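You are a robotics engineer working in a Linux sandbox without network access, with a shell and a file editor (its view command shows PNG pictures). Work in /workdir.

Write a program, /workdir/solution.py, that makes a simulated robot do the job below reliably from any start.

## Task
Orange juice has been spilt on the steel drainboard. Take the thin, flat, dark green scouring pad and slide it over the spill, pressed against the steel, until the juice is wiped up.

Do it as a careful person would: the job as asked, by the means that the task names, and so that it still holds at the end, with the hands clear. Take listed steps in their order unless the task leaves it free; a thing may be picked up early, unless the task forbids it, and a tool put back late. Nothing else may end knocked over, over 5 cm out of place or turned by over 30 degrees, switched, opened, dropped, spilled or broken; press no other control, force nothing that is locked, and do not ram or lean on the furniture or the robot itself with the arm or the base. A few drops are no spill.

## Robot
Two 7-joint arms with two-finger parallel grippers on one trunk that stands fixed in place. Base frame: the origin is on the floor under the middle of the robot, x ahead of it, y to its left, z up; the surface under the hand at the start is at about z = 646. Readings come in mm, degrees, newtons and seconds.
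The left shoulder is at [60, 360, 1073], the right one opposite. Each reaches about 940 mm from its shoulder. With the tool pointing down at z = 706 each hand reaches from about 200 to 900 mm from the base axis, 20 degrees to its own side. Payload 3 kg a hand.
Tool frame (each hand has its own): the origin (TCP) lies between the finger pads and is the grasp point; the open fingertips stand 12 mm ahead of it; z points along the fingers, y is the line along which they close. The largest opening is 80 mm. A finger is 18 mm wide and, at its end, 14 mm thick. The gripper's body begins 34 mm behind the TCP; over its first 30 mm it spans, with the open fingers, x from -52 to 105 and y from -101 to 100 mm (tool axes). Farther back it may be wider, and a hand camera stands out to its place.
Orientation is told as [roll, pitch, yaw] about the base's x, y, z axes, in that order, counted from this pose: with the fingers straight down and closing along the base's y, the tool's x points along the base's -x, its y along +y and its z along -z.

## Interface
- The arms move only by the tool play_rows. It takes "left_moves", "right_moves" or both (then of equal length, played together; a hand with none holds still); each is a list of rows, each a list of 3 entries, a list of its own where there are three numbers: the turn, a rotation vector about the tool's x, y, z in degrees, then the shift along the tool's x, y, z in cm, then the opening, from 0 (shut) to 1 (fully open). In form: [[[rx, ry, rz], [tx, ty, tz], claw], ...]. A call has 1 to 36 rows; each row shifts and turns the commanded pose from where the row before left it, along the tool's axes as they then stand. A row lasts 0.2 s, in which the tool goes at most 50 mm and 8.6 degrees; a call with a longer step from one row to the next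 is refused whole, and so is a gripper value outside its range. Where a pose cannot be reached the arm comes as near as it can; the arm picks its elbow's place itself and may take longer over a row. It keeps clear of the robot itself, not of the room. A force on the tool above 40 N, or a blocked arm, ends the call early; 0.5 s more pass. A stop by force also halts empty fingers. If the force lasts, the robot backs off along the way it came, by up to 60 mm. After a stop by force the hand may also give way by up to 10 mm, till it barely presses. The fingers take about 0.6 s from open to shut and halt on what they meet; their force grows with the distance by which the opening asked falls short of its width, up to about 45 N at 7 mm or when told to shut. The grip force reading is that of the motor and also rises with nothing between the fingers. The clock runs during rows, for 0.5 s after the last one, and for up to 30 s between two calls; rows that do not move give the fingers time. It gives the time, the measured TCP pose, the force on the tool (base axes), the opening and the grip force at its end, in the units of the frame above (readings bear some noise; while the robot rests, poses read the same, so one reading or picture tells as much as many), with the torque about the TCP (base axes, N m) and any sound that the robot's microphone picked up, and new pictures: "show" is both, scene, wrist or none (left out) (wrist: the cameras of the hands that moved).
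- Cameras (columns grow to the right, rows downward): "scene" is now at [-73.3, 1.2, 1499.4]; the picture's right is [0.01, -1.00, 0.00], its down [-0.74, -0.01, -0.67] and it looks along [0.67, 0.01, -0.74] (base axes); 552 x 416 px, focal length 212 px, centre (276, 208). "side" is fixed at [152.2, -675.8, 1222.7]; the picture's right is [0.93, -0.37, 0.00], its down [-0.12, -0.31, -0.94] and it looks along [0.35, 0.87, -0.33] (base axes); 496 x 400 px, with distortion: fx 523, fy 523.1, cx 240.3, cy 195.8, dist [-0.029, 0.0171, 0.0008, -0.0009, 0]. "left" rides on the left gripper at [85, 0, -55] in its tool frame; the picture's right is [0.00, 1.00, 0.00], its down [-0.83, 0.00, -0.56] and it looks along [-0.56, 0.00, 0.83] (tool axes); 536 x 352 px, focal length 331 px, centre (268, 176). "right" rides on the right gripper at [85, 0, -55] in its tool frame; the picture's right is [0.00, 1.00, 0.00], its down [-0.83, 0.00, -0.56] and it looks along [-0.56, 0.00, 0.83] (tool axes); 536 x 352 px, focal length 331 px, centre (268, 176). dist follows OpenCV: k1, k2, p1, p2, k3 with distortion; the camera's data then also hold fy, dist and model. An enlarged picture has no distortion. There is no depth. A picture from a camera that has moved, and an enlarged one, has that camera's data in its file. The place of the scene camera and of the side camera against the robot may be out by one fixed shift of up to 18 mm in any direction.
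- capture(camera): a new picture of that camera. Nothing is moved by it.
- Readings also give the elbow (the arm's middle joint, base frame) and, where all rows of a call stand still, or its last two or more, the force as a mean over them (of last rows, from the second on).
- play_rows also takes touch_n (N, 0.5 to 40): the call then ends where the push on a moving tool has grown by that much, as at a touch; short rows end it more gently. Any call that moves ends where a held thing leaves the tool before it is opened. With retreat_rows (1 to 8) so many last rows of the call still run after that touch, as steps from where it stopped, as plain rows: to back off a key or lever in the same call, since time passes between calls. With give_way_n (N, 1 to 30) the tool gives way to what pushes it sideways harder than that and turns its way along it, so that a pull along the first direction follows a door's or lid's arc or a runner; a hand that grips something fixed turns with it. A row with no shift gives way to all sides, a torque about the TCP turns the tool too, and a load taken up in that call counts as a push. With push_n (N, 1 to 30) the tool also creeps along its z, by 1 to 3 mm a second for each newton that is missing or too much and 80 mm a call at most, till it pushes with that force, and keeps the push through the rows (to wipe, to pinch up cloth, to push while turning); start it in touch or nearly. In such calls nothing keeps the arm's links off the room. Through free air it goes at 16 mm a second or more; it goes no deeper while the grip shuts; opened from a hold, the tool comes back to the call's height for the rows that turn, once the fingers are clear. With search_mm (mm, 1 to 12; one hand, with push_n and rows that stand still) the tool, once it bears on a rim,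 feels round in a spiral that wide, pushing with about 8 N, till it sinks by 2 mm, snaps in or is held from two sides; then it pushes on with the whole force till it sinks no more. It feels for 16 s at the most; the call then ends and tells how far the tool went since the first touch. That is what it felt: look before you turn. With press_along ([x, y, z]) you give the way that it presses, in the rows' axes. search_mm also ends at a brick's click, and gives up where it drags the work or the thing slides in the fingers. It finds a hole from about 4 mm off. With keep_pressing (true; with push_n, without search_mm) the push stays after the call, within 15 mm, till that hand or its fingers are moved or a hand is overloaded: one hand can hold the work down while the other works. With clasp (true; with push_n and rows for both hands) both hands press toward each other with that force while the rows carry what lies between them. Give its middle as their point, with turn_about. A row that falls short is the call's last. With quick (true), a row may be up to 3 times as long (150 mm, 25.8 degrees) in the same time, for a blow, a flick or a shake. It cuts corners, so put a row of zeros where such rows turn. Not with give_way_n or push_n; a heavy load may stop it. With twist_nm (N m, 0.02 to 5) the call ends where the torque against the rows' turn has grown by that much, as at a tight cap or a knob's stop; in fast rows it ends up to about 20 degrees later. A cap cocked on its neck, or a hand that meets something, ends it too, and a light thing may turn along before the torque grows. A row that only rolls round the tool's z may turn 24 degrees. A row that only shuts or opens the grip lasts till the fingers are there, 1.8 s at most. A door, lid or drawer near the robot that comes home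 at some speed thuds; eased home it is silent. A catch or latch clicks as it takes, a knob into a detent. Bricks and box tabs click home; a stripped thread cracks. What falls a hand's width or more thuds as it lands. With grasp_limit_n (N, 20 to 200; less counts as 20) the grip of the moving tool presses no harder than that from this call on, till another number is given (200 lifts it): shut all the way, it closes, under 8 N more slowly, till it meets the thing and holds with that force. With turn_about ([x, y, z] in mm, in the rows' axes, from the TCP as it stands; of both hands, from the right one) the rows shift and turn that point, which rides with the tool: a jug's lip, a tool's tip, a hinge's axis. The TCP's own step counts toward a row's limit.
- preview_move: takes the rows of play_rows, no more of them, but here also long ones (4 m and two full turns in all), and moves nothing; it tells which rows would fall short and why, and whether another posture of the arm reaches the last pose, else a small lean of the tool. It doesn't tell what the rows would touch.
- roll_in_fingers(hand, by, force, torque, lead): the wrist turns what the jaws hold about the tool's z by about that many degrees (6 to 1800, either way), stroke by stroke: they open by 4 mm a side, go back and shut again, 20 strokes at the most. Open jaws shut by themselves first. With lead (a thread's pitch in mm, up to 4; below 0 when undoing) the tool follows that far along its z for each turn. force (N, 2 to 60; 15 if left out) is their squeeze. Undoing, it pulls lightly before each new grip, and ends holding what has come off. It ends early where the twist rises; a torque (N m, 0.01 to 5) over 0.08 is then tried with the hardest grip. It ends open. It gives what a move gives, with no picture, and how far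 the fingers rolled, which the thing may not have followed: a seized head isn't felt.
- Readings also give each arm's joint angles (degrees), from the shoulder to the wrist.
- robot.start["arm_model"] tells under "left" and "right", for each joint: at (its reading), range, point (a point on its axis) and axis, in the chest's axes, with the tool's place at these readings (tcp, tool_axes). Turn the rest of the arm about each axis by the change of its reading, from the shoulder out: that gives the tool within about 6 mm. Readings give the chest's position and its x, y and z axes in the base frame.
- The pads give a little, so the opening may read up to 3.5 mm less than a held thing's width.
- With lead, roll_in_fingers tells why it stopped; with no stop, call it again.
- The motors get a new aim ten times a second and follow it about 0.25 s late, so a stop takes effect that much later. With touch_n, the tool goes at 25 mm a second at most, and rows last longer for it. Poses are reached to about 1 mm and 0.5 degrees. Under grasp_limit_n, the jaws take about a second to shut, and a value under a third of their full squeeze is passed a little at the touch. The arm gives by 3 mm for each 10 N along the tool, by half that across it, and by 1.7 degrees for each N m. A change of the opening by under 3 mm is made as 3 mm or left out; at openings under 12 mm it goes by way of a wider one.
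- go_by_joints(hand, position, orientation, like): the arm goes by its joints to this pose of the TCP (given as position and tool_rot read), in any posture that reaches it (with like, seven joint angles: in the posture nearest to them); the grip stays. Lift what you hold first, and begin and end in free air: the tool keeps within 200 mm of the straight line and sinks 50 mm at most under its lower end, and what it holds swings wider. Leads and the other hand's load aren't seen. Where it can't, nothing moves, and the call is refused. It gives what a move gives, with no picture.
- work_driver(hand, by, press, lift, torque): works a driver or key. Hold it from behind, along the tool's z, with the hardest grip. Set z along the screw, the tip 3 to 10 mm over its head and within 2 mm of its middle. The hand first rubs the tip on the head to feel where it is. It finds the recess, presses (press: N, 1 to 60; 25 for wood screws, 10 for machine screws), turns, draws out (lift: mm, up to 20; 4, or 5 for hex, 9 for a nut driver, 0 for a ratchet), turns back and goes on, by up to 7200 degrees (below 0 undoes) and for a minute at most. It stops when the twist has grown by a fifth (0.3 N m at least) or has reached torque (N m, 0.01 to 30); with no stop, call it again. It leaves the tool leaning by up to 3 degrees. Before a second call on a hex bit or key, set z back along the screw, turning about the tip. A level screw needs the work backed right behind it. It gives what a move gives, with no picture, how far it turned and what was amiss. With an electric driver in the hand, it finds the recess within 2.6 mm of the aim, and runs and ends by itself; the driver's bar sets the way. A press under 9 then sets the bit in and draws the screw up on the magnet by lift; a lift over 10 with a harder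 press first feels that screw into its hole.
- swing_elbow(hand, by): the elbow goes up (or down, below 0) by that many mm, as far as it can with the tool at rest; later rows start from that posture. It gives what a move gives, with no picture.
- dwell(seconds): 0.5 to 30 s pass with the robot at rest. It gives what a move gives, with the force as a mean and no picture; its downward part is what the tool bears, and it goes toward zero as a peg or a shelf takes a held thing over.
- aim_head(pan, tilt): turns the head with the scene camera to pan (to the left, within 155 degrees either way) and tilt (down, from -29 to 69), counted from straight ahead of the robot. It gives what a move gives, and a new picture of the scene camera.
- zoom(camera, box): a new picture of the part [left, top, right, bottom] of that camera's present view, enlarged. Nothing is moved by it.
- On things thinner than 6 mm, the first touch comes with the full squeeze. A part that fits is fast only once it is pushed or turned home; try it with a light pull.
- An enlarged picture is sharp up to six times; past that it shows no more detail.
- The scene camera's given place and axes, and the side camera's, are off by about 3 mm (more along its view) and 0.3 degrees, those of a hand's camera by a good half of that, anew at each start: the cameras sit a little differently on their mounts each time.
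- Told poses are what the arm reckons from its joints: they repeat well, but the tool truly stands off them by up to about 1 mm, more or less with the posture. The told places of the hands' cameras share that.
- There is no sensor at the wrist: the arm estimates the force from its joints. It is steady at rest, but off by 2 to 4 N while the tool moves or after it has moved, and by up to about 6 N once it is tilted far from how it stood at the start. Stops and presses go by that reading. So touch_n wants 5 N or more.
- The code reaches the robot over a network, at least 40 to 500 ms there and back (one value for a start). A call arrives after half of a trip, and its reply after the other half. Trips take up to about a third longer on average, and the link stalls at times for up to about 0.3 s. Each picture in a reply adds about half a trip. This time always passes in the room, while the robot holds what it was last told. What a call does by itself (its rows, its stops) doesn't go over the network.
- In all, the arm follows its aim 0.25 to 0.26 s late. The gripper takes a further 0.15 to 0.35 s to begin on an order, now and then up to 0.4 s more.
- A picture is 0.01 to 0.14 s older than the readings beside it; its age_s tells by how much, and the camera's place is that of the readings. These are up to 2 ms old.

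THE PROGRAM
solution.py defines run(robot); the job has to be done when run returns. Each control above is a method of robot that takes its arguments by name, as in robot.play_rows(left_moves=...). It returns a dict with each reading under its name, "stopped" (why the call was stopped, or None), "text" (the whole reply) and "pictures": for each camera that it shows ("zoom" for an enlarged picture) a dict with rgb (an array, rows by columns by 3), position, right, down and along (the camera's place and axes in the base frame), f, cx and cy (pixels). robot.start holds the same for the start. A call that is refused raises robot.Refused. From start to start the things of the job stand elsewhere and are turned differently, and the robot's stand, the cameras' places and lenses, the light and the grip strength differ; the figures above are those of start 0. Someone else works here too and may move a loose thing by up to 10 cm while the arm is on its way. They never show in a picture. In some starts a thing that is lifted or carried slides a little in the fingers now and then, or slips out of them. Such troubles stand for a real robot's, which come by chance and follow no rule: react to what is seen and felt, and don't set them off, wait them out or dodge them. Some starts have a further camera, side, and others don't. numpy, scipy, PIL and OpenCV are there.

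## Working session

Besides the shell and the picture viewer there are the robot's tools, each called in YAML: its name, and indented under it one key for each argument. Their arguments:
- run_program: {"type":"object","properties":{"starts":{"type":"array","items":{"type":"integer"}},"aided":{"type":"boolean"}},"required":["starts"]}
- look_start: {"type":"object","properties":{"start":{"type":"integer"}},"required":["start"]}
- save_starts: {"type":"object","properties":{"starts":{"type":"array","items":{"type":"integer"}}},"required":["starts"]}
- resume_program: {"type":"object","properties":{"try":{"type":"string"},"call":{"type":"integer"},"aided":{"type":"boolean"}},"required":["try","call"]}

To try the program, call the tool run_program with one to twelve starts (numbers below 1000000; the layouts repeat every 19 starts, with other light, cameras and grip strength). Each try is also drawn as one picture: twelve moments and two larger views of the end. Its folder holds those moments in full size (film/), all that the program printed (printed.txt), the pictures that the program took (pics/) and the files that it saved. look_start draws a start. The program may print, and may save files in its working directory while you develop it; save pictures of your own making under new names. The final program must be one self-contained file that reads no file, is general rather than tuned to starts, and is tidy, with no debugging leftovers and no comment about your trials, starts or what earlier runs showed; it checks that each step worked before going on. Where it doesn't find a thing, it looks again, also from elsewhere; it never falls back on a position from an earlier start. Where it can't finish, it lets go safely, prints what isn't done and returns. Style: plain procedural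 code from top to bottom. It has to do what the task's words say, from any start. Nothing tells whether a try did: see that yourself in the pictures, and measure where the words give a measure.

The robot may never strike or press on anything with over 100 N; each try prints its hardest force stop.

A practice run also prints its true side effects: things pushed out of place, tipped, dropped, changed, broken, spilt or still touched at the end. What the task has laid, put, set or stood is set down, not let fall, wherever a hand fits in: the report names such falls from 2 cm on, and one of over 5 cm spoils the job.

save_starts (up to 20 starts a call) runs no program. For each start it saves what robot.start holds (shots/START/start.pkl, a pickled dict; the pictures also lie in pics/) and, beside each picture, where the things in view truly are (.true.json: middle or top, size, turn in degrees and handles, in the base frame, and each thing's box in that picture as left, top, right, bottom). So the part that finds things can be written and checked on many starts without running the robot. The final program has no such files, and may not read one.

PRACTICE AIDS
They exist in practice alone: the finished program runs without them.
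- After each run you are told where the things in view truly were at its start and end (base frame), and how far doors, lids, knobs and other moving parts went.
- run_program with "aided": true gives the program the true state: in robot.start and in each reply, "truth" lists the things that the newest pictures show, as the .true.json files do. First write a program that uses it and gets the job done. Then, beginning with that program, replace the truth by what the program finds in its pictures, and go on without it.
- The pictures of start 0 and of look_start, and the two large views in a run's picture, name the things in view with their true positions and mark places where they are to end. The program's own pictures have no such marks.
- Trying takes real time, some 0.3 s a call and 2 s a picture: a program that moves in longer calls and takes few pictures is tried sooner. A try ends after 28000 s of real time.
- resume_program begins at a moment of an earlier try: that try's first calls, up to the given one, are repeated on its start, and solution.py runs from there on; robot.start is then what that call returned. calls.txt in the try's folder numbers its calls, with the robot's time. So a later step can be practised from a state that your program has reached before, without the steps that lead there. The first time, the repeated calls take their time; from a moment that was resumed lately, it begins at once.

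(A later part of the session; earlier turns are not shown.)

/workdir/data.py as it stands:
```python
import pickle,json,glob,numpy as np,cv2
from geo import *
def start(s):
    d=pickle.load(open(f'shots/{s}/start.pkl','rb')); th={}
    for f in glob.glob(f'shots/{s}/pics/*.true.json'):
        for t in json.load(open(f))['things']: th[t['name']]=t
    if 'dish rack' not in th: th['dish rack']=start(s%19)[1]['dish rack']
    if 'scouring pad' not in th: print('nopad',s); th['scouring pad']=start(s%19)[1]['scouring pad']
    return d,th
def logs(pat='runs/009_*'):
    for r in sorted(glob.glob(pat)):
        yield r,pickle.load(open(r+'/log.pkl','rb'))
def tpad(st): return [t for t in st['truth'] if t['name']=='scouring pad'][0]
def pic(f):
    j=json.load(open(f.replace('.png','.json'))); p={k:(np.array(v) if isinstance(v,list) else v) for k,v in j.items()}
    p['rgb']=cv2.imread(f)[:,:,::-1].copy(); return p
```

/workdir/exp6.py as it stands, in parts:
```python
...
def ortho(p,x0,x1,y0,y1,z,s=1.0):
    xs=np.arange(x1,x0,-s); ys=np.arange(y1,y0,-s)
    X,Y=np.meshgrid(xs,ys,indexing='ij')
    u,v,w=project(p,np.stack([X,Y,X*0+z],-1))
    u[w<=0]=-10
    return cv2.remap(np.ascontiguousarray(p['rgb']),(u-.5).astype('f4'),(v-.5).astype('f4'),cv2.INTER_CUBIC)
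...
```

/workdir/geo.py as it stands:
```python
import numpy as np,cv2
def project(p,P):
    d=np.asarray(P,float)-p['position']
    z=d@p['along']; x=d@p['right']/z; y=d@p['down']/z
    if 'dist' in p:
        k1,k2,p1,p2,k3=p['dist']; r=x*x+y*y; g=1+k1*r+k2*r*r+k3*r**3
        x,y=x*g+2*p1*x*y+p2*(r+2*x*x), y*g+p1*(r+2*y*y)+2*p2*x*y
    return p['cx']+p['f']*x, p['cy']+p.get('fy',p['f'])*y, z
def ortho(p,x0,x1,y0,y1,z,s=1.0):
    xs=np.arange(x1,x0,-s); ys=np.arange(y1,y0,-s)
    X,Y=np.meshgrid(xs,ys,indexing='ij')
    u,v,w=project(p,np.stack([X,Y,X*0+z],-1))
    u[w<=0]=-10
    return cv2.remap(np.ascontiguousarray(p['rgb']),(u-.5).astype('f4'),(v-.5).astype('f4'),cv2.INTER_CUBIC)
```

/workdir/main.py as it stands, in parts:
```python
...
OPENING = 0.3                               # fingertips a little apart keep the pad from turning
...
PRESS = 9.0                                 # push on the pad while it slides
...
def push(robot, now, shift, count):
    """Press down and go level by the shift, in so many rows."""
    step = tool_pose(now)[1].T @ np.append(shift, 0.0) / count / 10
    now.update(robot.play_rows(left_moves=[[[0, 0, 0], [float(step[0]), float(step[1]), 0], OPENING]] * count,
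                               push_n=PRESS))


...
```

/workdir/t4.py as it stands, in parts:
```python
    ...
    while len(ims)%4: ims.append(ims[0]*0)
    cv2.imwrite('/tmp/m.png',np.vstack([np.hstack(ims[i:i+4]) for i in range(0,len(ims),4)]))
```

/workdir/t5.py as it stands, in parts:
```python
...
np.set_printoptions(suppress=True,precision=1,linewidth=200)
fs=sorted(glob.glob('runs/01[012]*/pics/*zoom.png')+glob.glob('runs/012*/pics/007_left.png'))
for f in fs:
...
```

run_program:
  starts: [30,42,3,8,14,7]
  aided: true

```text
start 30: the program ran to its end; ended at 155 s after 62 calls; force stops 0; side effects: none; picture: runs/013_start30/film.png
truly, at the start (base frame, mm): scouring pad middle [477.0, 97.0, 805.0], turned 53.0 degrees; vacuum flask middle [673.0, 159.0, 967.0], turned 153.0 degrees; cup peg middle [592.0, 148.0, 886.0], turned -90.0 degrees; small bowl middle [649.0, -72.0, 901.0], turned -91.0 degrees; food tub middle [740.0, 131.0, 898.0], turned -90.0 degrees; deep plate middle [711.0, -45.0, 941.0], turned -86.0 degrees; heater spout middle [770.0, -267.0, 940.0], turned to 0.0 degrees (shut 0.0, open 16.0); hot water lever middle [782.0, -202.0, 1171.0], turned to 0.0 degrees (shut 0.0, open 80.0); bottle brush middle [801.0, 192.0, 914.0], turned -22.0 degrees; flask cap middle [680.0, 103.0, 849.0], turned -90.0 degrees; deep plate middle [750.0, -44.0, 943.0], turned -87.0 degrees; spray trigger middle [900.0, 250.0, 1056.0], turned to -0.0 degrees (shut 0.0, open 24.0); water temperature dial middle [787.0, -92.0, 1160.0], turned to -15.0 degrees (shut -55.0, open 55.0); drip tray spout middle [702.0, -160.0, 805.0], turned to -0.0 degrees (shut -30.0, open 30.0); spray bottle middle [900.0, 206.0, 988.0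], turned -90.0 degrees; straw brush middle [768.0, 559.0, 857.0], turned -28.0 degrees
truly, at the end (base frame, mm): scouring pad middle [488.0, 95.0, 805.0], turned 53.0 degrees; cup peg middle [592.0, 148.0, 886.0], turned -90.0 degrees; vacuum flask middle [673.0, 159.0, 967.0], turned 153.0 degrees; small bowl middle [649.0, -72.0, 901.0], turned -91.0 degrees; flask cap middle [680.0, 103.0, 849.0], turned -90.0 degrees; deep plate middle [711.0, -45.0, 941.0], turned -86.0 degrees; dish rack middle [720.0, 32.0, 903.0], turned -90.0 degrees; food tub middle [740.0, 131.0, 898.0], turned -90.0 degrees; deep plate middle [750.0, -44.0, 943.0], turned -87.0 degrees; drip tray middle [710.0, 30.0, 817.0], turned -90.0 degrees; bottle brush middle [801.0, 192.0, 914.0], turned -22.0 degrees; water temperature dial middle [787.0, -92.0, 1160.0], turned to -15.0 degrees (shut -55.0, open 55.0); top sink drawer middle [564.0, 30.0, 666.0], slid to 0.0 (shut 0.0, open 340.0)
truly, parts that move: heater spout turns from 0 (shut) to 16 (open) degrees: 0 at the start, 0 to 0 on the way, 0 at the end; hot water lever turns from 0 (shut) to 80 (open) degrees: 0 at the start, 0 to 0 on the way, 0 at the end; spray trigger turns from 0 (shut) to 24 (open) degrees: -0 at the start, -0 to -0 on the way, -0 at the end; water temperature dial turns from -55 (shut) to 55 (open) degrees: -15 at the start, -15 to -15 on the way, -15 at the end; drip tray spout turns from -30 (shut) to 30 (open) degrees: -0 at the start, -0 to -0 on the way, -0 at the end; heater gas cock turns from 0 (shut) to 90 (open) degrees: 90 at the start, 90 to 90 on the way, 90 at the end; water stop valve turns from 0 (shut) to 90 (open) degrees: 90 at the start, 90 to 90 on the way, 90 at the end; top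 sink drawer slides from 0 (shut) to 340 (open) mm: 0 at the start, 0 to 0 on the way, 0 at the end
Done: the juice is wiped up, the pad lies beside the place and the hands are clear.

start 42: the program ran to its end; ended at 176 s after 62 calls; force stops 0; side effects: none; picture: runs/013_start42/film.png
truly, at the start (base frame, mm): scouring pad middle [468.0, 71.0, 805.0], turned -180.0 degrees; vacuum flask middle [673.0, 159.0, 967.0], turned 153.0 degrees; cup peg middle [592.0, 148.0, 886.0], turned -90.0 degrees; small bowl middle [649.0, -72.0, 901.0], turned -91.0 degrees; food tub middle [740.0, 131.0, 898.0], turned -90.0 degrees; heater spout middle [770.0, -267.0, 940.0], turned to 0.0 degrees (shut 0.0, open 16.0); deep plate middle [711.0, -45.0, 941.0], turned -86.0 degrees; hot water lever middle [782.0, -202.0, 1171.0], turned to 0.0 degrees (shut 0.0, open 80.0); flask cap middle [680.0, 103.0, 849.0], turned -90.0 degrees; deep plate middle [750.0, -44.0, 943.0], turned -87.0 degrees; drip tray spout middle [702.0, -160.0, 805.0], turned to -0.0 degrees (shut -30.0, open 30.0); bottle brush middle [801.0, 192.0, 914.0], turned -22.0 degrees; water temperature dial middle [787.0, -92.0, 1160.0], turned to -15.0 degrees (shut -55.0, open 55.0); dish rack middle [720.0, 32.0, 903.0], turned -90.0 degrees; washing-up liquid bottle middle [826.0, -203.0, 866.0], turned -70.0 degrees; spray bottle middle [900.0, 206.0, 988.0], turned -90.0 degrees
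truly, at the end (base frame, mm): scouring pad middle [488.0, 71.0, 805.0], turned 178.0 degrees; cup peg middle [592.0, 148.0, 886.0], turned -90.0 degrees; vacuum flask middle [673.0, 159.0, 967.0], turned 153.0 degrees; small bowl middle [649.0, -72.0, 901.0], turned -91.0 degrees; deep plate middle [711.0, -45.0, 941.0], turned -86.0 degrees; flask cap middle [680.0, 103.0, 849.0], turned -90.0 degrees; dish rack middle [720.0, 32.0, 903.0], turned -90.0 degrees; food tub middle [740.0, 131.0, 898.0], turned -90.0 degrees; deep plate middle [750.0, -44.0, 943.0], turned -87.0 degrees; drip tray middle [710.0, 30.0, 817.0], turned -90.0 degrees; water temperature dial middle [787.0, -92.0, 1160.0], turned to -15.0 degrees (shut -55.0, open 55.0); bottle brush middle [801.0, 192.0, 914.0], turned -22.0 degrees; top sink drawer middle [564.0, 30.0, 666.0], slid to 0.0 (shut 0.0, open 340.0); drip tray spout middle [702.0, -160.0, 805.0], turned to -0.0 degrees (shut -30.0, open 30.0)
truly, parts that move: heater spout turns from 0 (shut) to 16 (open) degrees: 0 at the start, 0 to 0 on the way, 0 at the end; hot water lever turns from 0 (shut) to 80 (open) degrees: 0 at the start, 0 to 0 on the way, 0 at the end; drip tray spout turns from -30 (shut) to 30 (open) degrees: -0 at the start, -0 to -0 on the way, -0 at the end; water temperature dial turns from -55 (shut) to 55 (open) degrees: -15 at the start, -15 to -15 on the way, -15 at the end; heater gas cock turns from 0 (shut) to 90 (open) degrees: 90 at the start, 90 to 90 on the way, 90 at the end; water stop valve turns from 0 (shut) to 90 (open) degrees: 90 at the start, 90 to 90 on the way, 90 at the end; top sink drawer slides from 0 (shut) to 340 (open) mm: 0 at the start, 0 to 0 on the way, 0 at the end;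 right burner knob turns from 0 (shut) to 150 (open) degrees: 0 at the start, 0 to 0 on the way, 0 at the end
The pad is not where it was seen; looking again.
Done: the juice is wiped up, the pad lies beside the place and the hands are clear.

start 3: the program ran to its end; ended at 159 s after 66 calls; force stops 1, the hardest at 40 N; side effects: none; picture: runs/013_start3/film.png
truly, at the start (base frame, mm): scouring pad middle [465.0, 69.0, 805.0], turned -88.0 degrees; vacuum flask middle [623.0, 159.0, 967.0], turned 153.0 degrees; cup peg middle [542.0, 148.0, 886.0], turned -90.0 degrees; food tub middle [690.0, 131.0, 898.0], turned -90.0 degrees; small bowl middle [599.0, -72.0, 901.0], turned -91.0 degrees; hot water lever middle [732.0, -202.0, 1171.0], turned to 0.0 degrees (shut 0.0, open 80.0); flask cap middle [630.0, 103.0, 849.0], turned -90.0 degrees; heater spout middle [720.0, -267.0, 940.0], turned to 0.0 degrees (shut 0.0, open 16.0); deep plate middle [661.0, -45.0, 941.0], turned -86.0 degrees; bottle brush middle [751.0, 192.0, 914.0], turned -22.0 degrees; dish rack middle [670.0, 32.0, 903.0], turned -90.0 degrees; water temperature dial middle [737.0, -92.0, 1160.0], turned to -15.0 degrees (shut -55.0, open 55.0); deep plate middle [700.0, -44.0, 943.0], turned -87.0 degrees; drip tray spout middle [652.0, -160.0, 805.0], turned to -0.0 degrees (shut -30.0, open 30.0); lid middle [776.0, -203.0, 928.0], turned -70.0 degrees; spray bottle middle [850.0, 206.0, 988.0], turned -90.0 degrees
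truly, at the end (base frame, mm): scouring pad middle [432.0, 63.0, 805.0], turned -90.0 degrees; cup peg middle [542.0, 148.0, 886.0], turned -90.0 degrees; vacuum flask middle [623.0, 159.0, 967.0], turned 153.0 degrees; small bowl middle [599.0, -72.0, 901.0], turned -91.0 degrees; deep plate middle [661.0, -45.0, 941.0], turned -86.0 degrees; flask cap middle [630.0, 103.0, 849.0], turned -90.0 degrees; dish rack middle [670.0, 32.0, 903.0], turned -90.0 degrees; food tub middle [690.0, 131.0, 898.0], turned -90.0 degrees; deep plate middle [700.0, -44.0, 943.0], turned -87.0 degrees; drip tray middle [660.0, 30.0, 817.0], turned -90.0 degrees; water temperature dial middle [737.0, -92.0, 1160.0], turned to -15.0 degrees (shut -55.0, open 55.0); bottle brush middle [751.0, 192.0, 914.0], turned -22.0 degrees; top sink drawer middle [514.0, 30.0, 666.0], slid to 0.0 (shut 0.0, open 340.0); heater spout middle [720.0, -267.0, 940.0], turned to 0.0 degrees (shut 0.0, open 16.0); drip tray spout middle [652.0, -160.0, 805.0], turned to -0.0 degrees (shut -30.0, open 30.0); cold water lever middle [810.0, -570.0, 1046.0], turned to 0.0 degrees (shut 0.0, open 80.0)
truly, parts that move: hot water lever turns from 0 (shut) to 80 (open) degrees: 0 at the start, 0 to 0 on the way, 0 at the end; heater spout turns from 0 (shut) to 16 (open) degrees: 0 at the start, 0 to 0 on the way, 0 at the end; water temperature dial turns from -55 (shut) to 55 (open) degrees: -15 at the start, -15 to -15 on the way, -15 at the end; drip tray spout turns from -30 (shut) to 30 (open) degrees: -0 at the start, -0 to -0 on the way, -0 at the end; heater gas cock turns from 0 (shut) to 90 (open) degrees: 90 at the start, 90 to 90 on the way, 90 at the end; cold water lever turns from 0 (shut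) to 80 (open) degrees: 0 at the start, 0 to 0 on the way, 0 at the end; top sink drawer slides from 0 (shut) to 340 (open) mm: 0 at the start, 0 to 0 on the way, 0 at the end; right burner knob turns from 0 (shut) to 150 (open) degrees: 0 at the start, 0 to 0 on the way, 0 at the end
The pad is not where it was seen; looking again.
Done: the juice is wiped up, the pad lies beside the place and the hands are clear.

start 8: the program ran to its end; ended at 168 s after 64 calls; force stops 1, the hardest at 40 N; side effects: none; picture: runs/013_start8/film.png
truly, at the start (base frame, mm): scouring pad middle [567.0, 130.0, 805.0], turned -108.0 degrees; vacuum flask middle [723.0, 209.0, 967.0], turned 153.0 degrees; cup peg middle [642.0, 198.0, 886.0], turned -90.0 degrees; food tub middle [790.0, 181.0, 898.0], turned -90.0 degrees; heater spout middle [820.0, -217.0, 940.0], turned to 0.0 degrees (shut 0.0, open 16.0); flask cap middle [730.0, 153.0, 849.0], turned -90.0 degrees; small bowl middle [699.0, -22.0, 901.0], turned -91.0 degrees; bottle brush middle [851.0, 242.0, 914.0], turned -22.0 degrees; hot water lever middle [832.0, -152.0, 1171.0], turned to 0.0 degrees (shut 0.0, open 80.0); dish rack middle [770.0, 82.0, 903.0], turned -90.0 degrees; deep plate middle [761.0, 5.0, 941.0], turned -86.0 degrees; drip tray spout middle [752.0, -110.0, 805.0], turned to -0.0 degrees (shut -30.0, open 30.0); lid middle [876.0, -153.0, 928.0], turned -70.0 degrees; deep plate middle [800.0, 6.0, 943.0], turned -87.0 degrees; drip tray middle [760.0, 80.0, 817.0], turned -90.0 degrees; water temperature dial middle [837.0, -42.0, 1160.0], turned to -15.0 degrees (shut -55.0, open 55.0)
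truly, at the end (base frame, mm): scouring pad middle [540.0, 123.0, 805.0], turned -109.0 degrees; cup peg middle [642.0, 198.0, 886.0], turned -90.0 degrees; vacuum flask middle [723.0, 209.0, 967.0], turned 153.0 degrees; small bowl middle [699.0, -22.0, 901.0], turned -91.0 degrees; deep plate middle [761.0, 5.0, 941.0], turned -86.0 degrees; flask cap middle [730.0, 153.0, 849.0], turned -90.0 degrees; dish rack middle [770.0, 82.0, 903.0], turned -90.0 degrees; food tub middle [790.0, 181.0, 898.0], turned -90.0 degrees; deep plate middle [800.0, 6.0, 943.0], turned -87.0 degrees; drip tray middle [760.0, 80.0, 817.0], turned -90.0 degrees; water temperature dial middle [837.0, -42.0, 1160.0], turned to -15.0 degrees (shut -55.0, open 55.0); bottle brush middle [851.0, 242.0, 914.0], turned -22.0 degrees; top sink drawer middle [614.0, 80.0, 666.0], slid to 0.0 (shut 0.0, open 340.0); drip tray spout middle [752.0, -110.0, 805.0], turned to -0.0 degrees (shut -30.0, open 30.0)
truly, parts that move: heater spout turns from 0 (shut) to 16 (open) degrees: 0 at the start, 0 to 0 on the way, 0 at the end; hot water lever turns from 0 (shut) to 80 (open) degrees: 0 at the start, 0 to 0 on the way, 0 at the end; drip tray spout turns from -30 (shut) to 30 (open) degrees: -0 at the start, -0 to -0 on the way, -0 at the end; water temperature dial turns from -55 (shut) to 55 (open) degrees: -15 at the start, -15 to -15 on the way, -15 at the end; heater gas cock turns from 0 (shut) to 90 (open) degrees: 90 at the start, 90 to 90 on the way, 90 at the end; water stop valve turns from 0 (shut) to 90 (open) degrees: 90 at the start, 90 to 90 on the way, 90 at the end; top sink drawer slides from 0 (shut) to 340 (open) mm: 0 at the start, 0 to 0 on the way, 0 at the end; right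 burner knob turns from 0 (shut) to 150 (open) degrees: 0 at the start, 0 to 0 on the way, 0 at the end
The pad is not where it was seen; looking again.
Done: the juice is wiped up, the pad lies beside the place and the hands are clear.

start 14: the program ran to its end; ended at 181 s after 64 calls; force stops 0; side effects: none; picture: runs/013_start14/film.png
truly, at the start (base frame, mm): scouring pad middle [444.0, 107.0, 805.0], turned -90.0 degrees; hot water lever middle [782.0, -202.0, 1171.0], turned to 0.0 degrees (shut 0.0, open 80.0); cup peg middle [592.0, 148.0, 886.0], turned -90.0 degrees; vacuum flask middle [673.0, 159.0, 967.0], turned 153.0 degrees; heater spout middle [770.0, -267.0, 940.0], turned to 0.0 degrees (shut 0.0, open 16.0); water temperature dial middle [787.0, -92.0, 1160.0], turned to -15.0 degrees (shut -55.0, open 55.0); small bowl middle [649.0, -72.0, 901.0], turned -91.0 degrees; deep plate middle [711.0, -45.0, 941.0], turned -86.0 degrees; lid middle [826.0, -203.0, 928.0], turned -70.0 degrees; deep plate middle [750.0, -44.0, 943.0], turned -87.0 degrees; drip tray spout middle [702.0, -160.0, 805.0], turned to -0.0 degrees (shut -30.0, open 30.0); flask cap middle [680.0, 103.0, 849.0], turned -90.0 degrees; food tub middle [740.0, 131.0, 898.0], turned -90.0 degrees; washing-up liquid bottle middle [826.0, -203.0, 866.0], turned -70.0 degrees; dish rack middle [720.0, 32.0, 903.0], turned -90.0 degrees; bottle brush middle [801.0, 192.0, 914.0], turned -22.0 degrees
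truly, at the end (base frame, mm): scouring pad middle [484.0, 102.0, 805.0], turned -90.0 degrees; cup peg middle [592.0, 148.0, 886.0], turned -90.0 degrees; vacuum flask middle [673.0, 159.0, 967.0], turned 153.0 degrees; small bowl middle [649.0, -72.0, 901.0], turned -91.0 degrees; flask cap middle [680.0, 103.0, 849.0], turned -90.0 degrees; deep plate middle [711.0, -45.0, 941.0], turned -86.0 degrees; dish rack middle [720.0, 32.0, 903.0], turned -90.0 degrees; food tub middle [740.0, 131.0, 898.0], turned -90.0 degrees; deep plate middle [750.0, -44.0, 943.0], turned -87.0 degrees; drip tray middle [710.0, 30.0, 817.0], turned -90.0 degrees; bottle brush middle [801.0, 192.0, 914.0], turned -22.0 degrees; water temperature dial middle [787.0, -92.0, 1160.0], turned to -15.0 degrees (shut -55.0, open 55.0); top sink drawer middle [564.0, 30.0, 666.0], slid to 0.0 (shut 0.0, open 340.0)
truly, parts that move: hot water lever turns from 0 (shut) to 80 (open) degrees: 0 at the start, 0 to 0 on the way, 0 at the end; heater spout turns from 0 (shut) to 16 (open) degrees: 0 at the start, 0 to 0 on the way, 0 at the end; water temperature dial turns from -55 (shut) to 55 (open) degrees: -15 at the start, -15 to -15 on the way, -15 at the end; drip tray spout turns from -30 (shut) to 30 (open) degrees: -0 at the start, -0 to -0 on the way, -0 at the end; top sink drawer slides from 0 (shut) to 340 (open) mm: 0 at the start, 0 to 0 on the way, 0 at the end; right burner knob turns from 0 (shut) to 150 (open) degrees: 0 at the start, 0 to 0 on the way, 0 at the end; middle sink drawer slides from 0 (shut) to 340 (open) mm: 0 at the start, 0 to 0 on the way, 0 at the end
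Done: the juice is wiped up, the pad lies beside the place and the hands are clear.

start 7: the program ran to its end; ended at 163 s after 58 calls; force stops 0; side effects: none; picture: runs/013_start7/film.png
truly, at the start (base frame, mm): scouring pad middle [437.0, 89.0, 805.0], turned -128.0 degrees; vacuum flask middle [623.0, 159.0, 967.0], turned 153.0 degrees; cup peg middle [542.0, 148.0, 886.0], turned -90.0 degrees; heater spout middle [720.0, -267.0, 940.0], turned to 0.0 degrees (shut 0.0, open 16.0); small bowl middle [599.0, -72.0, 901.0], turned -91.0 degrees; deep plate middle [661.0, -45.0, 941.0], turned -86.0 degrees; food tub middle [690.0, 131.0, 898.0], turned -90.0 degrees; lid middle [776.0, -203.0, 928.0], turned -70.0 degrees; deep plate middle [700.0, -44.0, 943.0], turned -87.0 degrees; flask cap middle [630.0, 103.0, 849.0], turned -90.0 degrees; bottle brush middle [751.0, 192.0, 914.0], turned -22.0 degrees; drip tray spout middle [652.0, -160.0, 805.0], turned to -0.0 degrees (shut -30.0, open 30.0); washing-up liquid bottle middle [776.0, -203.0, 866.0], turned -70.0 degrees; dish rack middle [670.0, 32.0, 903.0], turned -90.0 degrees; drip tray middle [660.0, 30.0, 817.0], turned -90.0 degrees; spray bottle middle [850.0, 206.0, 988.0], turned -90.0 degrees
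truly, at the end (base frame, mm): scouring pad middle [437.0, 83.0, 805.0], turned -129.0 degrees; cup peg middle [542.0, 148.0, 886.0], turned -90.0 degrees; vacuum flask middle [623.0, 159.0, 967.0], turned 153.0 degrees; small bowl middle [599.0, -72.0, 901.0], turned -91.0 degrees; flask cap middle [630.0, 103.0, 849.0], turned -90.0 degrees; deep plate middle [661.0, -45.0, 941.0], turned -86.0 degrees; dish rack middle [670.0, 32.0, 903.0], turned -90.0 degrees; food tub middle [690.0, 131.0, 898.0], turned -90.0 degrees; deep plate middle [700.0, -44.0, 943.0], turned -87.0 degrees; drip tray middle [660.0, 30.0, 817.0], turned -90.0 degrees; bottle brush middle [751.0, 192.0, 914.0], turned -22.0 degrees; water temperature dial middle [737.0, -92.0, 1160.0], turned to -15.0 degrees (shut -55.0, open 55.0); heater spout middle [720.0, -267.0, 940.0], turned to 0.0 degrees (shut 0.0, open 16.0); top sink drawer middle [514.0, 30.0, 666.0], slid to 0.0 (shut 0.0, open 340.0); cold water lever middle [810.0, -570.0, 1046.0], turned to 0.0 degrees (shut 0.0, open 80.0); drip tray spout middle [652.0, -160.0, 805.0], turned to -0.0 degrees (shut -30.0, open 30.0)
truly, parts that move: heater spout turns from 0 (shut) to 16 (open) degrees: 0 at the start, 0 to 0 on the way, 0 at the end; drip tray spout turns from -30 (shut) to 30 (open) degrees: -0 at the start, -0 to -0 on the way, -0 at the end; cold water lever turns from 0 (shut) to 80 (open) degrees: 0 at the start, 0 to 0 on the way, 0 at the end; water temperature dial turns from -55 (shut) to 55 (open) degrees: -15 at the start, -15 to -15 on the way, -15 at the end; hot water lever turns from 0 (shut) to 80 (open) degrees: 0 at the start, 0 to 0 on the way, 0 at the end; top sink drawer slides from 0 (shut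) to 340 (open) mm: 0 at the start, 0 to 0 on the way, 0 at the end; right burner knob turns from 0 (shut) to 150 (open) degrees: 0 at the start, 0 to 0 on the way, 0 at the end; middle sink drawer slides from 0 (shut) to 340 (open) mm: 0 at the start, 0 to 0 on the way, 0 at the end
Done: the juice is wiped up, the pad lies beside the place and the hands are clear.
```

```bash
cd /workdir; for s in 30 42 3 8 14 7; do echo == $s; grep -v '^trk' runs/013_start$s/dbg.txt; done; for s in 3 8; do grep -B2 -A2 STOP40 runs/013_start$s/dbg.txt; echo; done
cat > ends.py <<'E'
import sys,glob,cv2,numpy as np
from data import *
ims=[]
for r in sys.argv[1:]:
    s=int(r.split('start')[1]); k=np.array(start(s%19)[1]['dish rack']['centre'])
    z=sorted(glob.glob(r+'/pics/*zoom.png')); l=sorted(glob.glob(r+'/pics/*left.png'))
    row=[ortho(pic(f),k[0]-345,k[0]-130,k[1]-230,k[1]+180,800,1.3)[:,:,::-1].copy() for f in (z[0],z[-1],l[-1])]
    cv2.putText(row[0],r[5:],(4,14),0,.5,(0,255,255),1); ims.append(np.hstack(row))
if len(ims)%2: ims.append(ims[0]*0)
cv2.imwrite('/tmp/m.png',np.vstack([np.hstack(ims[i:i+2]) for i in range(0,len(ims),2)]))
E
python3 ends.py runs/013_*
```

```text
== 30
site top 810.0 pad [475.1  97.5  53. ]
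survey pad [475.1  98.   53. ] juice 815 (array([ 447., -111.]), array([501., -31.])) wiped 0.00
plan top 809.0 spill [ 449. -110.]..[501. -32.] shift [15. -2.] pad [475.  97.  53.] n 1611 route [[485.0, 97.0], [485.0, -83.0], [485.0, -13.0], [485.0, -83.0], [485.0, 93.0]]
survey pad [485.7  94.7  53. ] juice 0 0 wiped 1.00
== 42
site top 805.3 pad [471.5  72.2   0. ]
survey pad [471.3  72.6   0. ] juice 822 (array([ 452., -111.]), array([506., -33.])) wiped 0.00
survey pad [521.7  11.6  -2. ] juice 561 (array([ 458., -111.]), array([502., -39.])) wiped 0.00
plan top 810.4 spill [ 454. -110.]..[506. -32.] shift [16.  1.] pad [521.  11.  -2.] n 1367 route [[490.0, 11.0], [490.0, -94.0], [490.0, -24.0], [490.0, -94.0], [490.0, 68.0]]
survey pad [489.8  71.8  -2. ] juice 0 0 wiped 1.00
== 3
site top 810.0 pad [464.9  71.2  92. ]
survey pad [465.   71.7  92. ] juice 819 (array([ 401., -111.]), array([455., -31.])) wiped 0.00
survey pad [410.   86.7  90. ] juice 835 (array([ 401., -111.]), array([455., -31.])) wiped 0.00
plan top 809.5 spill [ 401. -110.]..[455. -32.] shift [6. 1.] pad [410.  86.  90.] n 1647 route [[432.0, 86.0], [432.0, -71.0], [432.0, -1.0], [432.0, -71.0], [432.0, 67.0]]
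survey pad [432.4  66.4  90. ] juice 0 0 wiped 1.00
== 8
site top 807.3 pad [566.  129.8  72. ]
survey pad [566.7 129.   72. ] juice 821 (array([499., -61.]), array([555.,  17.])) wiped 0.00
survey pad [561.2  56.   71. ] juice 651 (array([491., -69.]), array([561.,  -3.])) wiped 0.00
plan top 809.1 spill [501. -62.]..[555.  16.] shift [ 12. -13.] pad [561.  57.  71.] n 1451 route [[538.0, 57.0], [538.0, -36.0], [538.0, 34.0], [538.0, -36.0], [538.0, 125.0]]
survey pad [538.3 122.8  71. ] juice 0 0 wiped 1.00
== 14
site top 808.8 pad [445.7 106.1  90. ]
survey pad [446.5 106.4  89. ] juice 841 (array([ 452., -113.]), array([506., -33.])) wiped 0.00
plan top 809.7 spill [ 452. -112.]..[506. -34.] shift [ 4. 13.] pad [443. 106.  90.] n 1649 route [[483.0, 106.0], [483.0, -73.0], [483.0, -3.0], [483.0, -73.0], [483.0, 102.0]]
survey pad [485.5 102.4  90. ] juice 0 0 wiped 1.00
== 7
site top 803.1 pad [439.8  90.7  51. ]
survey pad [439.6  90.   52. ] juice 829 (array([ 401., -109.]), array([455., -31.])) wiped 0.00
plan top 810.1 spill [ 401. -110.]..[456. -31.] shift [-4. -4.] pad [439.  88.  52.] n 1617 route [[439.0, 88.0], [439.0, -85.0], [439.0, -15.0], [439.0, -85.0], [439.0, 87.0]]
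survey pad [436.3  84.2  51. ] juice 0 0 wiped 1.00
trk t=37 hand [409.6  86.7 819.3] F [1.2, -0.8, 1.5] exp [410.  87.  90.] got [410.  86.  90.] true ([411.0, 84.0, 804.0], -90.0, 0) 
plan top 809.5 spill [ 401. -110.]..[455. -32.] shift [6. 1.] pad [410.  86.  90.] n 1647 route [[432.0, 86.0], [432.0, -71.0], [432.0, -1.0], [432.0, -71.0], [432.0, 67.0]]
trk t=45 hand [429.1  86.2 818.1] F [0.3, 0.2, 1.1] exp [429.  85.  90.] got [428.  84.  90.] true ([429.0, 83.0, 803.0], -90.0, 0) STOP40
trk t=52 hand [430.6  56.2 817.1] F [-0.2, 6.1, 9.9] exp [430.  54.  90.] got [429.  54.  90.] true ([431.0, 54.0, 802.0], -90.0, 0) 
trk t=59 hand [429.8  24.3 817.4] F [-0.4, 5.5, 8.1] exp [428.  22.  90.] got [429.  24.  90.] true ([430.0, 23.0, 803.0], -90.0, 0) 

plan top 809.1 spill [501. -62.]..[555.  16.] shift [ 12. -13.] pad [561.  57.  71.] n 1451 route [[538.0, 57.0], [538.0, -36.0], [538.0, 34.0], [538.0, -36.0], [538.0, 125.0]]
trk t=52 hand [525.9  56.1 817.1] F [3.6, -2.0, 9.0] exp [540.  57.  71.] got [540.  60.  71.] true ([542.0, 57.0, 803.0], -109.0, 0) 
trk t=55 hand [525.1  51.1 818.3] F [-0.8, -0.1, 4.0] exp [539.  55.  71.] got [539.  54.  71.] true ([542.0, 52.0, 803.0], -109.0, 0) STOP40
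trk t=62 hand [525.7  20.9 816.9] F [-1.5, 2.1, 8.4] exp [539.  24.  71.] got [540.  28.  71.] true ([543.0, 25.0, 803.0], -109.0, 0) 
trk t=71 hand [525.8 -11.9 816.6] F [-1.0, 3.7, 9.1] exp [540.  -5.  71.] got [541.  -2.  71.] true ([544.0, -5.0, 803.0], -109.0, 0) 
```

View /tmp/m.png

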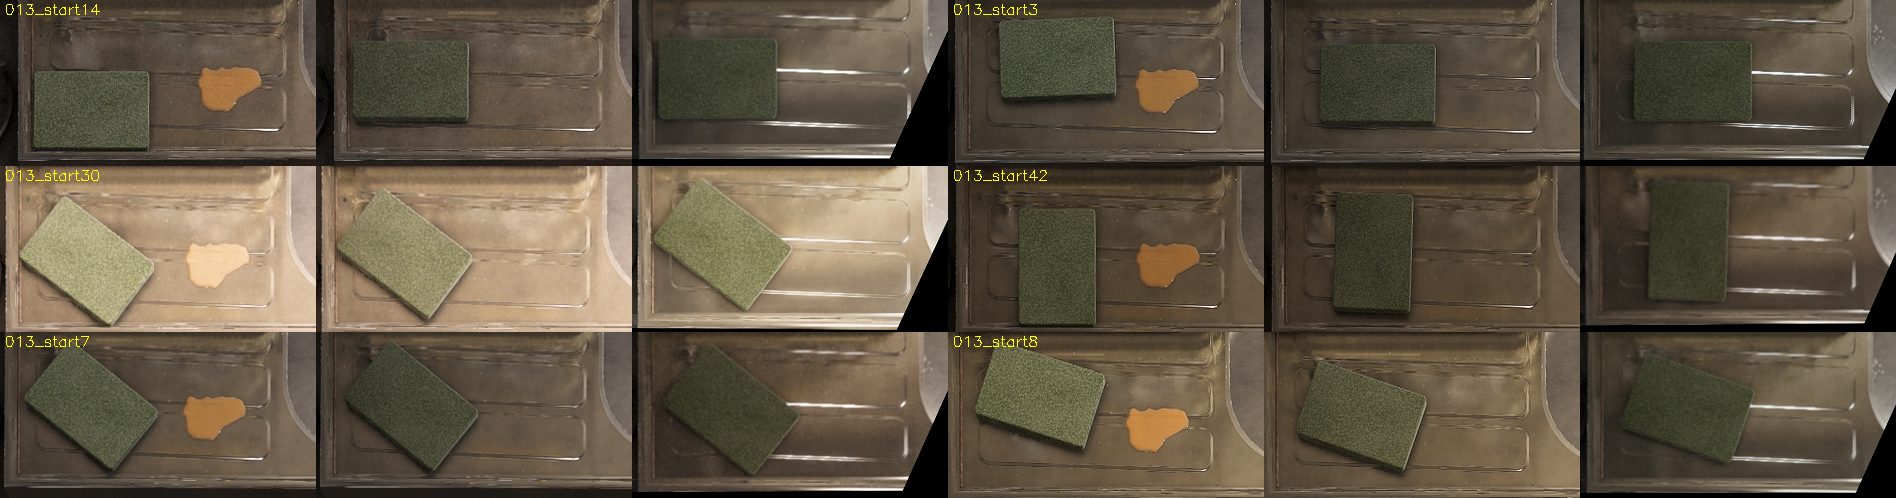

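```bash
cd /workdir && sed -n 18,32p runs/013_start3/calls.txt | cut -c1-400; echo; sed -n 22,34p runs/013_start8/calls.txt | cut -c1-400; ls runs; ls exp*.py
```

```text
18 24.0 s play_rows
19 25.5 s play_rows
20 25.7 s capture
21 26.1 s zoom
22 27.6 s play_rows
23 31.7 s play_rows
24 31.9 s capture
25 36.7 s play_rows
26 36.9 s capture
27 39.4 s play_rows
28 44.6 s play_rows
29 44.8 s capture
30 51.9 s play_rows
31 52.0 s capture
32 59.4 s play_rows

22 33.6 s play_rows
23 37.9 s play_rows
24 38.5 s capture
25 42.6 s play_rows
26 43.0 s capture
27 45.8 s play_rows
28 51.5 s play_rows
29 52.0 s capture
30 54.7 s play_rows
31 55.1 s capture
32 62.5 s play_rows
33 63.0 s capture
34 70.8 s play_rows
002_start9
003_start9
004_start5
005_start5
009_start0
009_start1
009_start10
009_start11
009_start12
009_start13
009_start2
009_start3
009_start4
009_start6
009_start7
009_start8
010_start5
011_start0
011_start4
012_start11
012_start21
012_start23
012_start29
012_start30
012_start34
012_start42
012_start58
013_start14
013_start3
013_start30
013_start42
013_start7
013_start8
exp1.py
exp2.py
exp3.py
exp4.py
exp5.py
exp6.py
```

```bash
cd /workdir && cat > exp7.py <<'E'


def run(robot):
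    now = dict(robot.start)
    now.update(robot.play_rows(left_moves=[[[0,0,0],[0,0,0],OPENING]]*1, push_n=PRESS))
    for i in range(6):
        push(robot, now, np.array([0.0, -8.0]), 8)
        print(now['clock'], now['left_position'], now['left_force'], now['left_ft_torque'], now['left_grip_width'], now['stopped'])
        if now['stopped']: print(now['text'][:700])
E
cat > exp8.py <<'E'


def run(robot):
    now = dict(robot.start)
    pad=np.array([540.,60.]); goal=np.array([538.,-36.])
    push(robot, now, (goal-pad)/3, 33)
    print(now['clock'], now['left_position'], now['left_force'], now['left_ft_torque'], now['left_grip_width'], now['stopped'])
    print(now['text'][:600])
E
cat main.py exp8.py > solution.py
```

```text
(no output)
```

resume_program:
  try: "013_start8"
  call: 29
  aided: true

```text
start 8: the program ran to its end; ended at 60 s after 1 calls; force stops 0; side effects: scouring pad is still touched; scouring pad was laid on the spill, not wiped over it; picture: runs/014_start8/film.png
truly, at the start (base frame, mm): scouring pad middle [567.0, 130.0, 805.0], turned -108.0 degrees; vacuum flask middle [723.0, 209.0, 967.0], turned 153.0 degrees; cup peg middle [642.0, 198.0, 886.0], turned -90.0 degrees; food tub middle [790.0, 181.0, 898.0], turned -90.0 degrees; heater spout middle [820.0, -217.0, 940.0], turned to 0.0 degrees (shut 0.0, open 16.0); flask cap middle [730.0, 153.0, 849.0], turned -90.0 degrees; small bowl middle [699.0, -22.0, 901.0], turned -91.0 degrees; bottle brush middle [851.0, 242.0, 914.0], turned -22.0 degrees; hot water lever middle [832.0, -152.0, 1171.0], turned to 0.0 degrees (shut 0.0, open 80.0); dish rack middle [770.0, 82.0, 903.0], turned -90.0 degrees; deep plate middle [761.0, 5.0, 941.0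], turned -86.0 degrees; drip tray spout middle [752.0, -110.0, 805.0], turned to -0.0 degrees (shut -30.0, open 30.0); lid middle [876.0, -153.0, 928.0], turned -70.0 degrees; deep plate middle [800.0, 6.0, 943.0], turned -87.0 degrees; drip tray middle [760.0, 80.0, 817.0], turned -90.0 degrees; water temperature dial middle [837.0, -42.0, 1160.0], turned to -15.0 degrees (shut -55.0, open 55.0)
truly, at the end (base frame, mm): scouring pad middle [542.0, 27.0, 803.0], turned -109.0 degrees; top sink drawer middle [614.0, 80.0, 666.0], slid to 0.0 (shut 0.0, open 340.0); small bowl middle [699.0, -22.0, 901.0], turned -91.0 degrees; cup peg middle [642.0, 198.0, 886.0], turned -90.0 degrees; drip tray middle [760.0, 80.0, 817.0], turned -90.0 degrees; flask cap middle [730.0, 153.0, 849.0], turned -90.0 degrees; dish rack middle [770.0, 82.0, 903.0], turned -90.0 degrees; deep plate middle [761.0, 5.0, 941.0], turned -86.0 degrees; drip tray spout middle [752.0, -110.0, 805.0], turned to -0.0 degrees (shut -30.0, open 30.0); deep plate middle [800.0, 6.0, 943.0], turned -87.0 degrees; food tub middle [790.0, 181.0, 898.0], turned -90.0 degrees; vacuum flask middle [723.0, 209.0, 967.0], turned 153.0 degrees; bottle brush middle [851.0, 242.0, 914.0], turned -22.0 degrees; middle sink drawer middle [605.0, 80.0, 448.0], slid to 0.0 (shut 0.0, open 340.0); right burner knob middle [454.0, 361.0, 625.0], turned to 0.0 degrees (shut 0.0, open 150.0); washing-up liquid bottle middle [876.0, -153.0, 866.0], turned -70.0 degrees
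truly, parts that move: heater spout turns from 0 (shut) to 16 (open) degrees: 0 at the start, 0 to 0 on the way, 0 at the end; hot water lever turns from 0 (shut) to 80 (open) degrees: 0 at the start, 0 to 0 on the way, 0 at the end; drip tray spout turns from -30 (shut) to 30 (open) degrees: -0 at the start, -0 to -0 on the way, -0 at the end; water temperature dial turns from -55 (shut) to 55 (open) degrees: -15 at the start, -15 to -15 on the way, -15 at the end; heater gas cock turns from 0 (shut) to 90 (open) degrees: 90 at the start, 90 to 90 on the way, 90 at the end; water stop valve turns from 0 (shut) to 90 (open) degrees: 90 at the start, 90 to 90 on the way, 90 at the end; top sink drawer slides from 0 (shut) to 340 (open) mm: 0 at the start, 0 to 0 on the way, 0 at the end; right burner knob turns from 0 (shut) to 150 (open) degrees: 0 at the start, 0 to 0 on the way, 0 at the end
59.7 [524.6, 24.1, 816.8] [-0.3, 4.0, 9.5] [0.02, 0.21, -0.05] 23.9 None
clock: 59.7
left_position: [524.6, 24.1, 816.8]
left_tool_rot: [0.0, -0.1, 0.1]
left_force: [-0.3, 4.0, 9.5]
left_ft_torque: [0.02, 0.21, -0.05]
left_grip_width: 23.9
left_gripper_force: 0.4
left_joint angles: [21.1, 28.8, 14.1, 121.6, -13.3, 31.0, 45.1]
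left_elbow: [259.8, 261.0, 1312.1]
right_position: [380.6, -470.1, 1079.5]
right_tool_rot: [-0.1, 0.1, 0.1]
right_force: [0.2, -0.8, 0.0]
right_ft_torque: [-0.03, 0.06, -0.03]
right_grip_width: 23.9
right_gripper_force: 0.0
right_joint angles: [-1.6, -39.9, -15.6, 152.9, -10.9, 66.4, -9.4]
right_elbow: [-83.0, -378.0, 1366.0]
left joints allow
```

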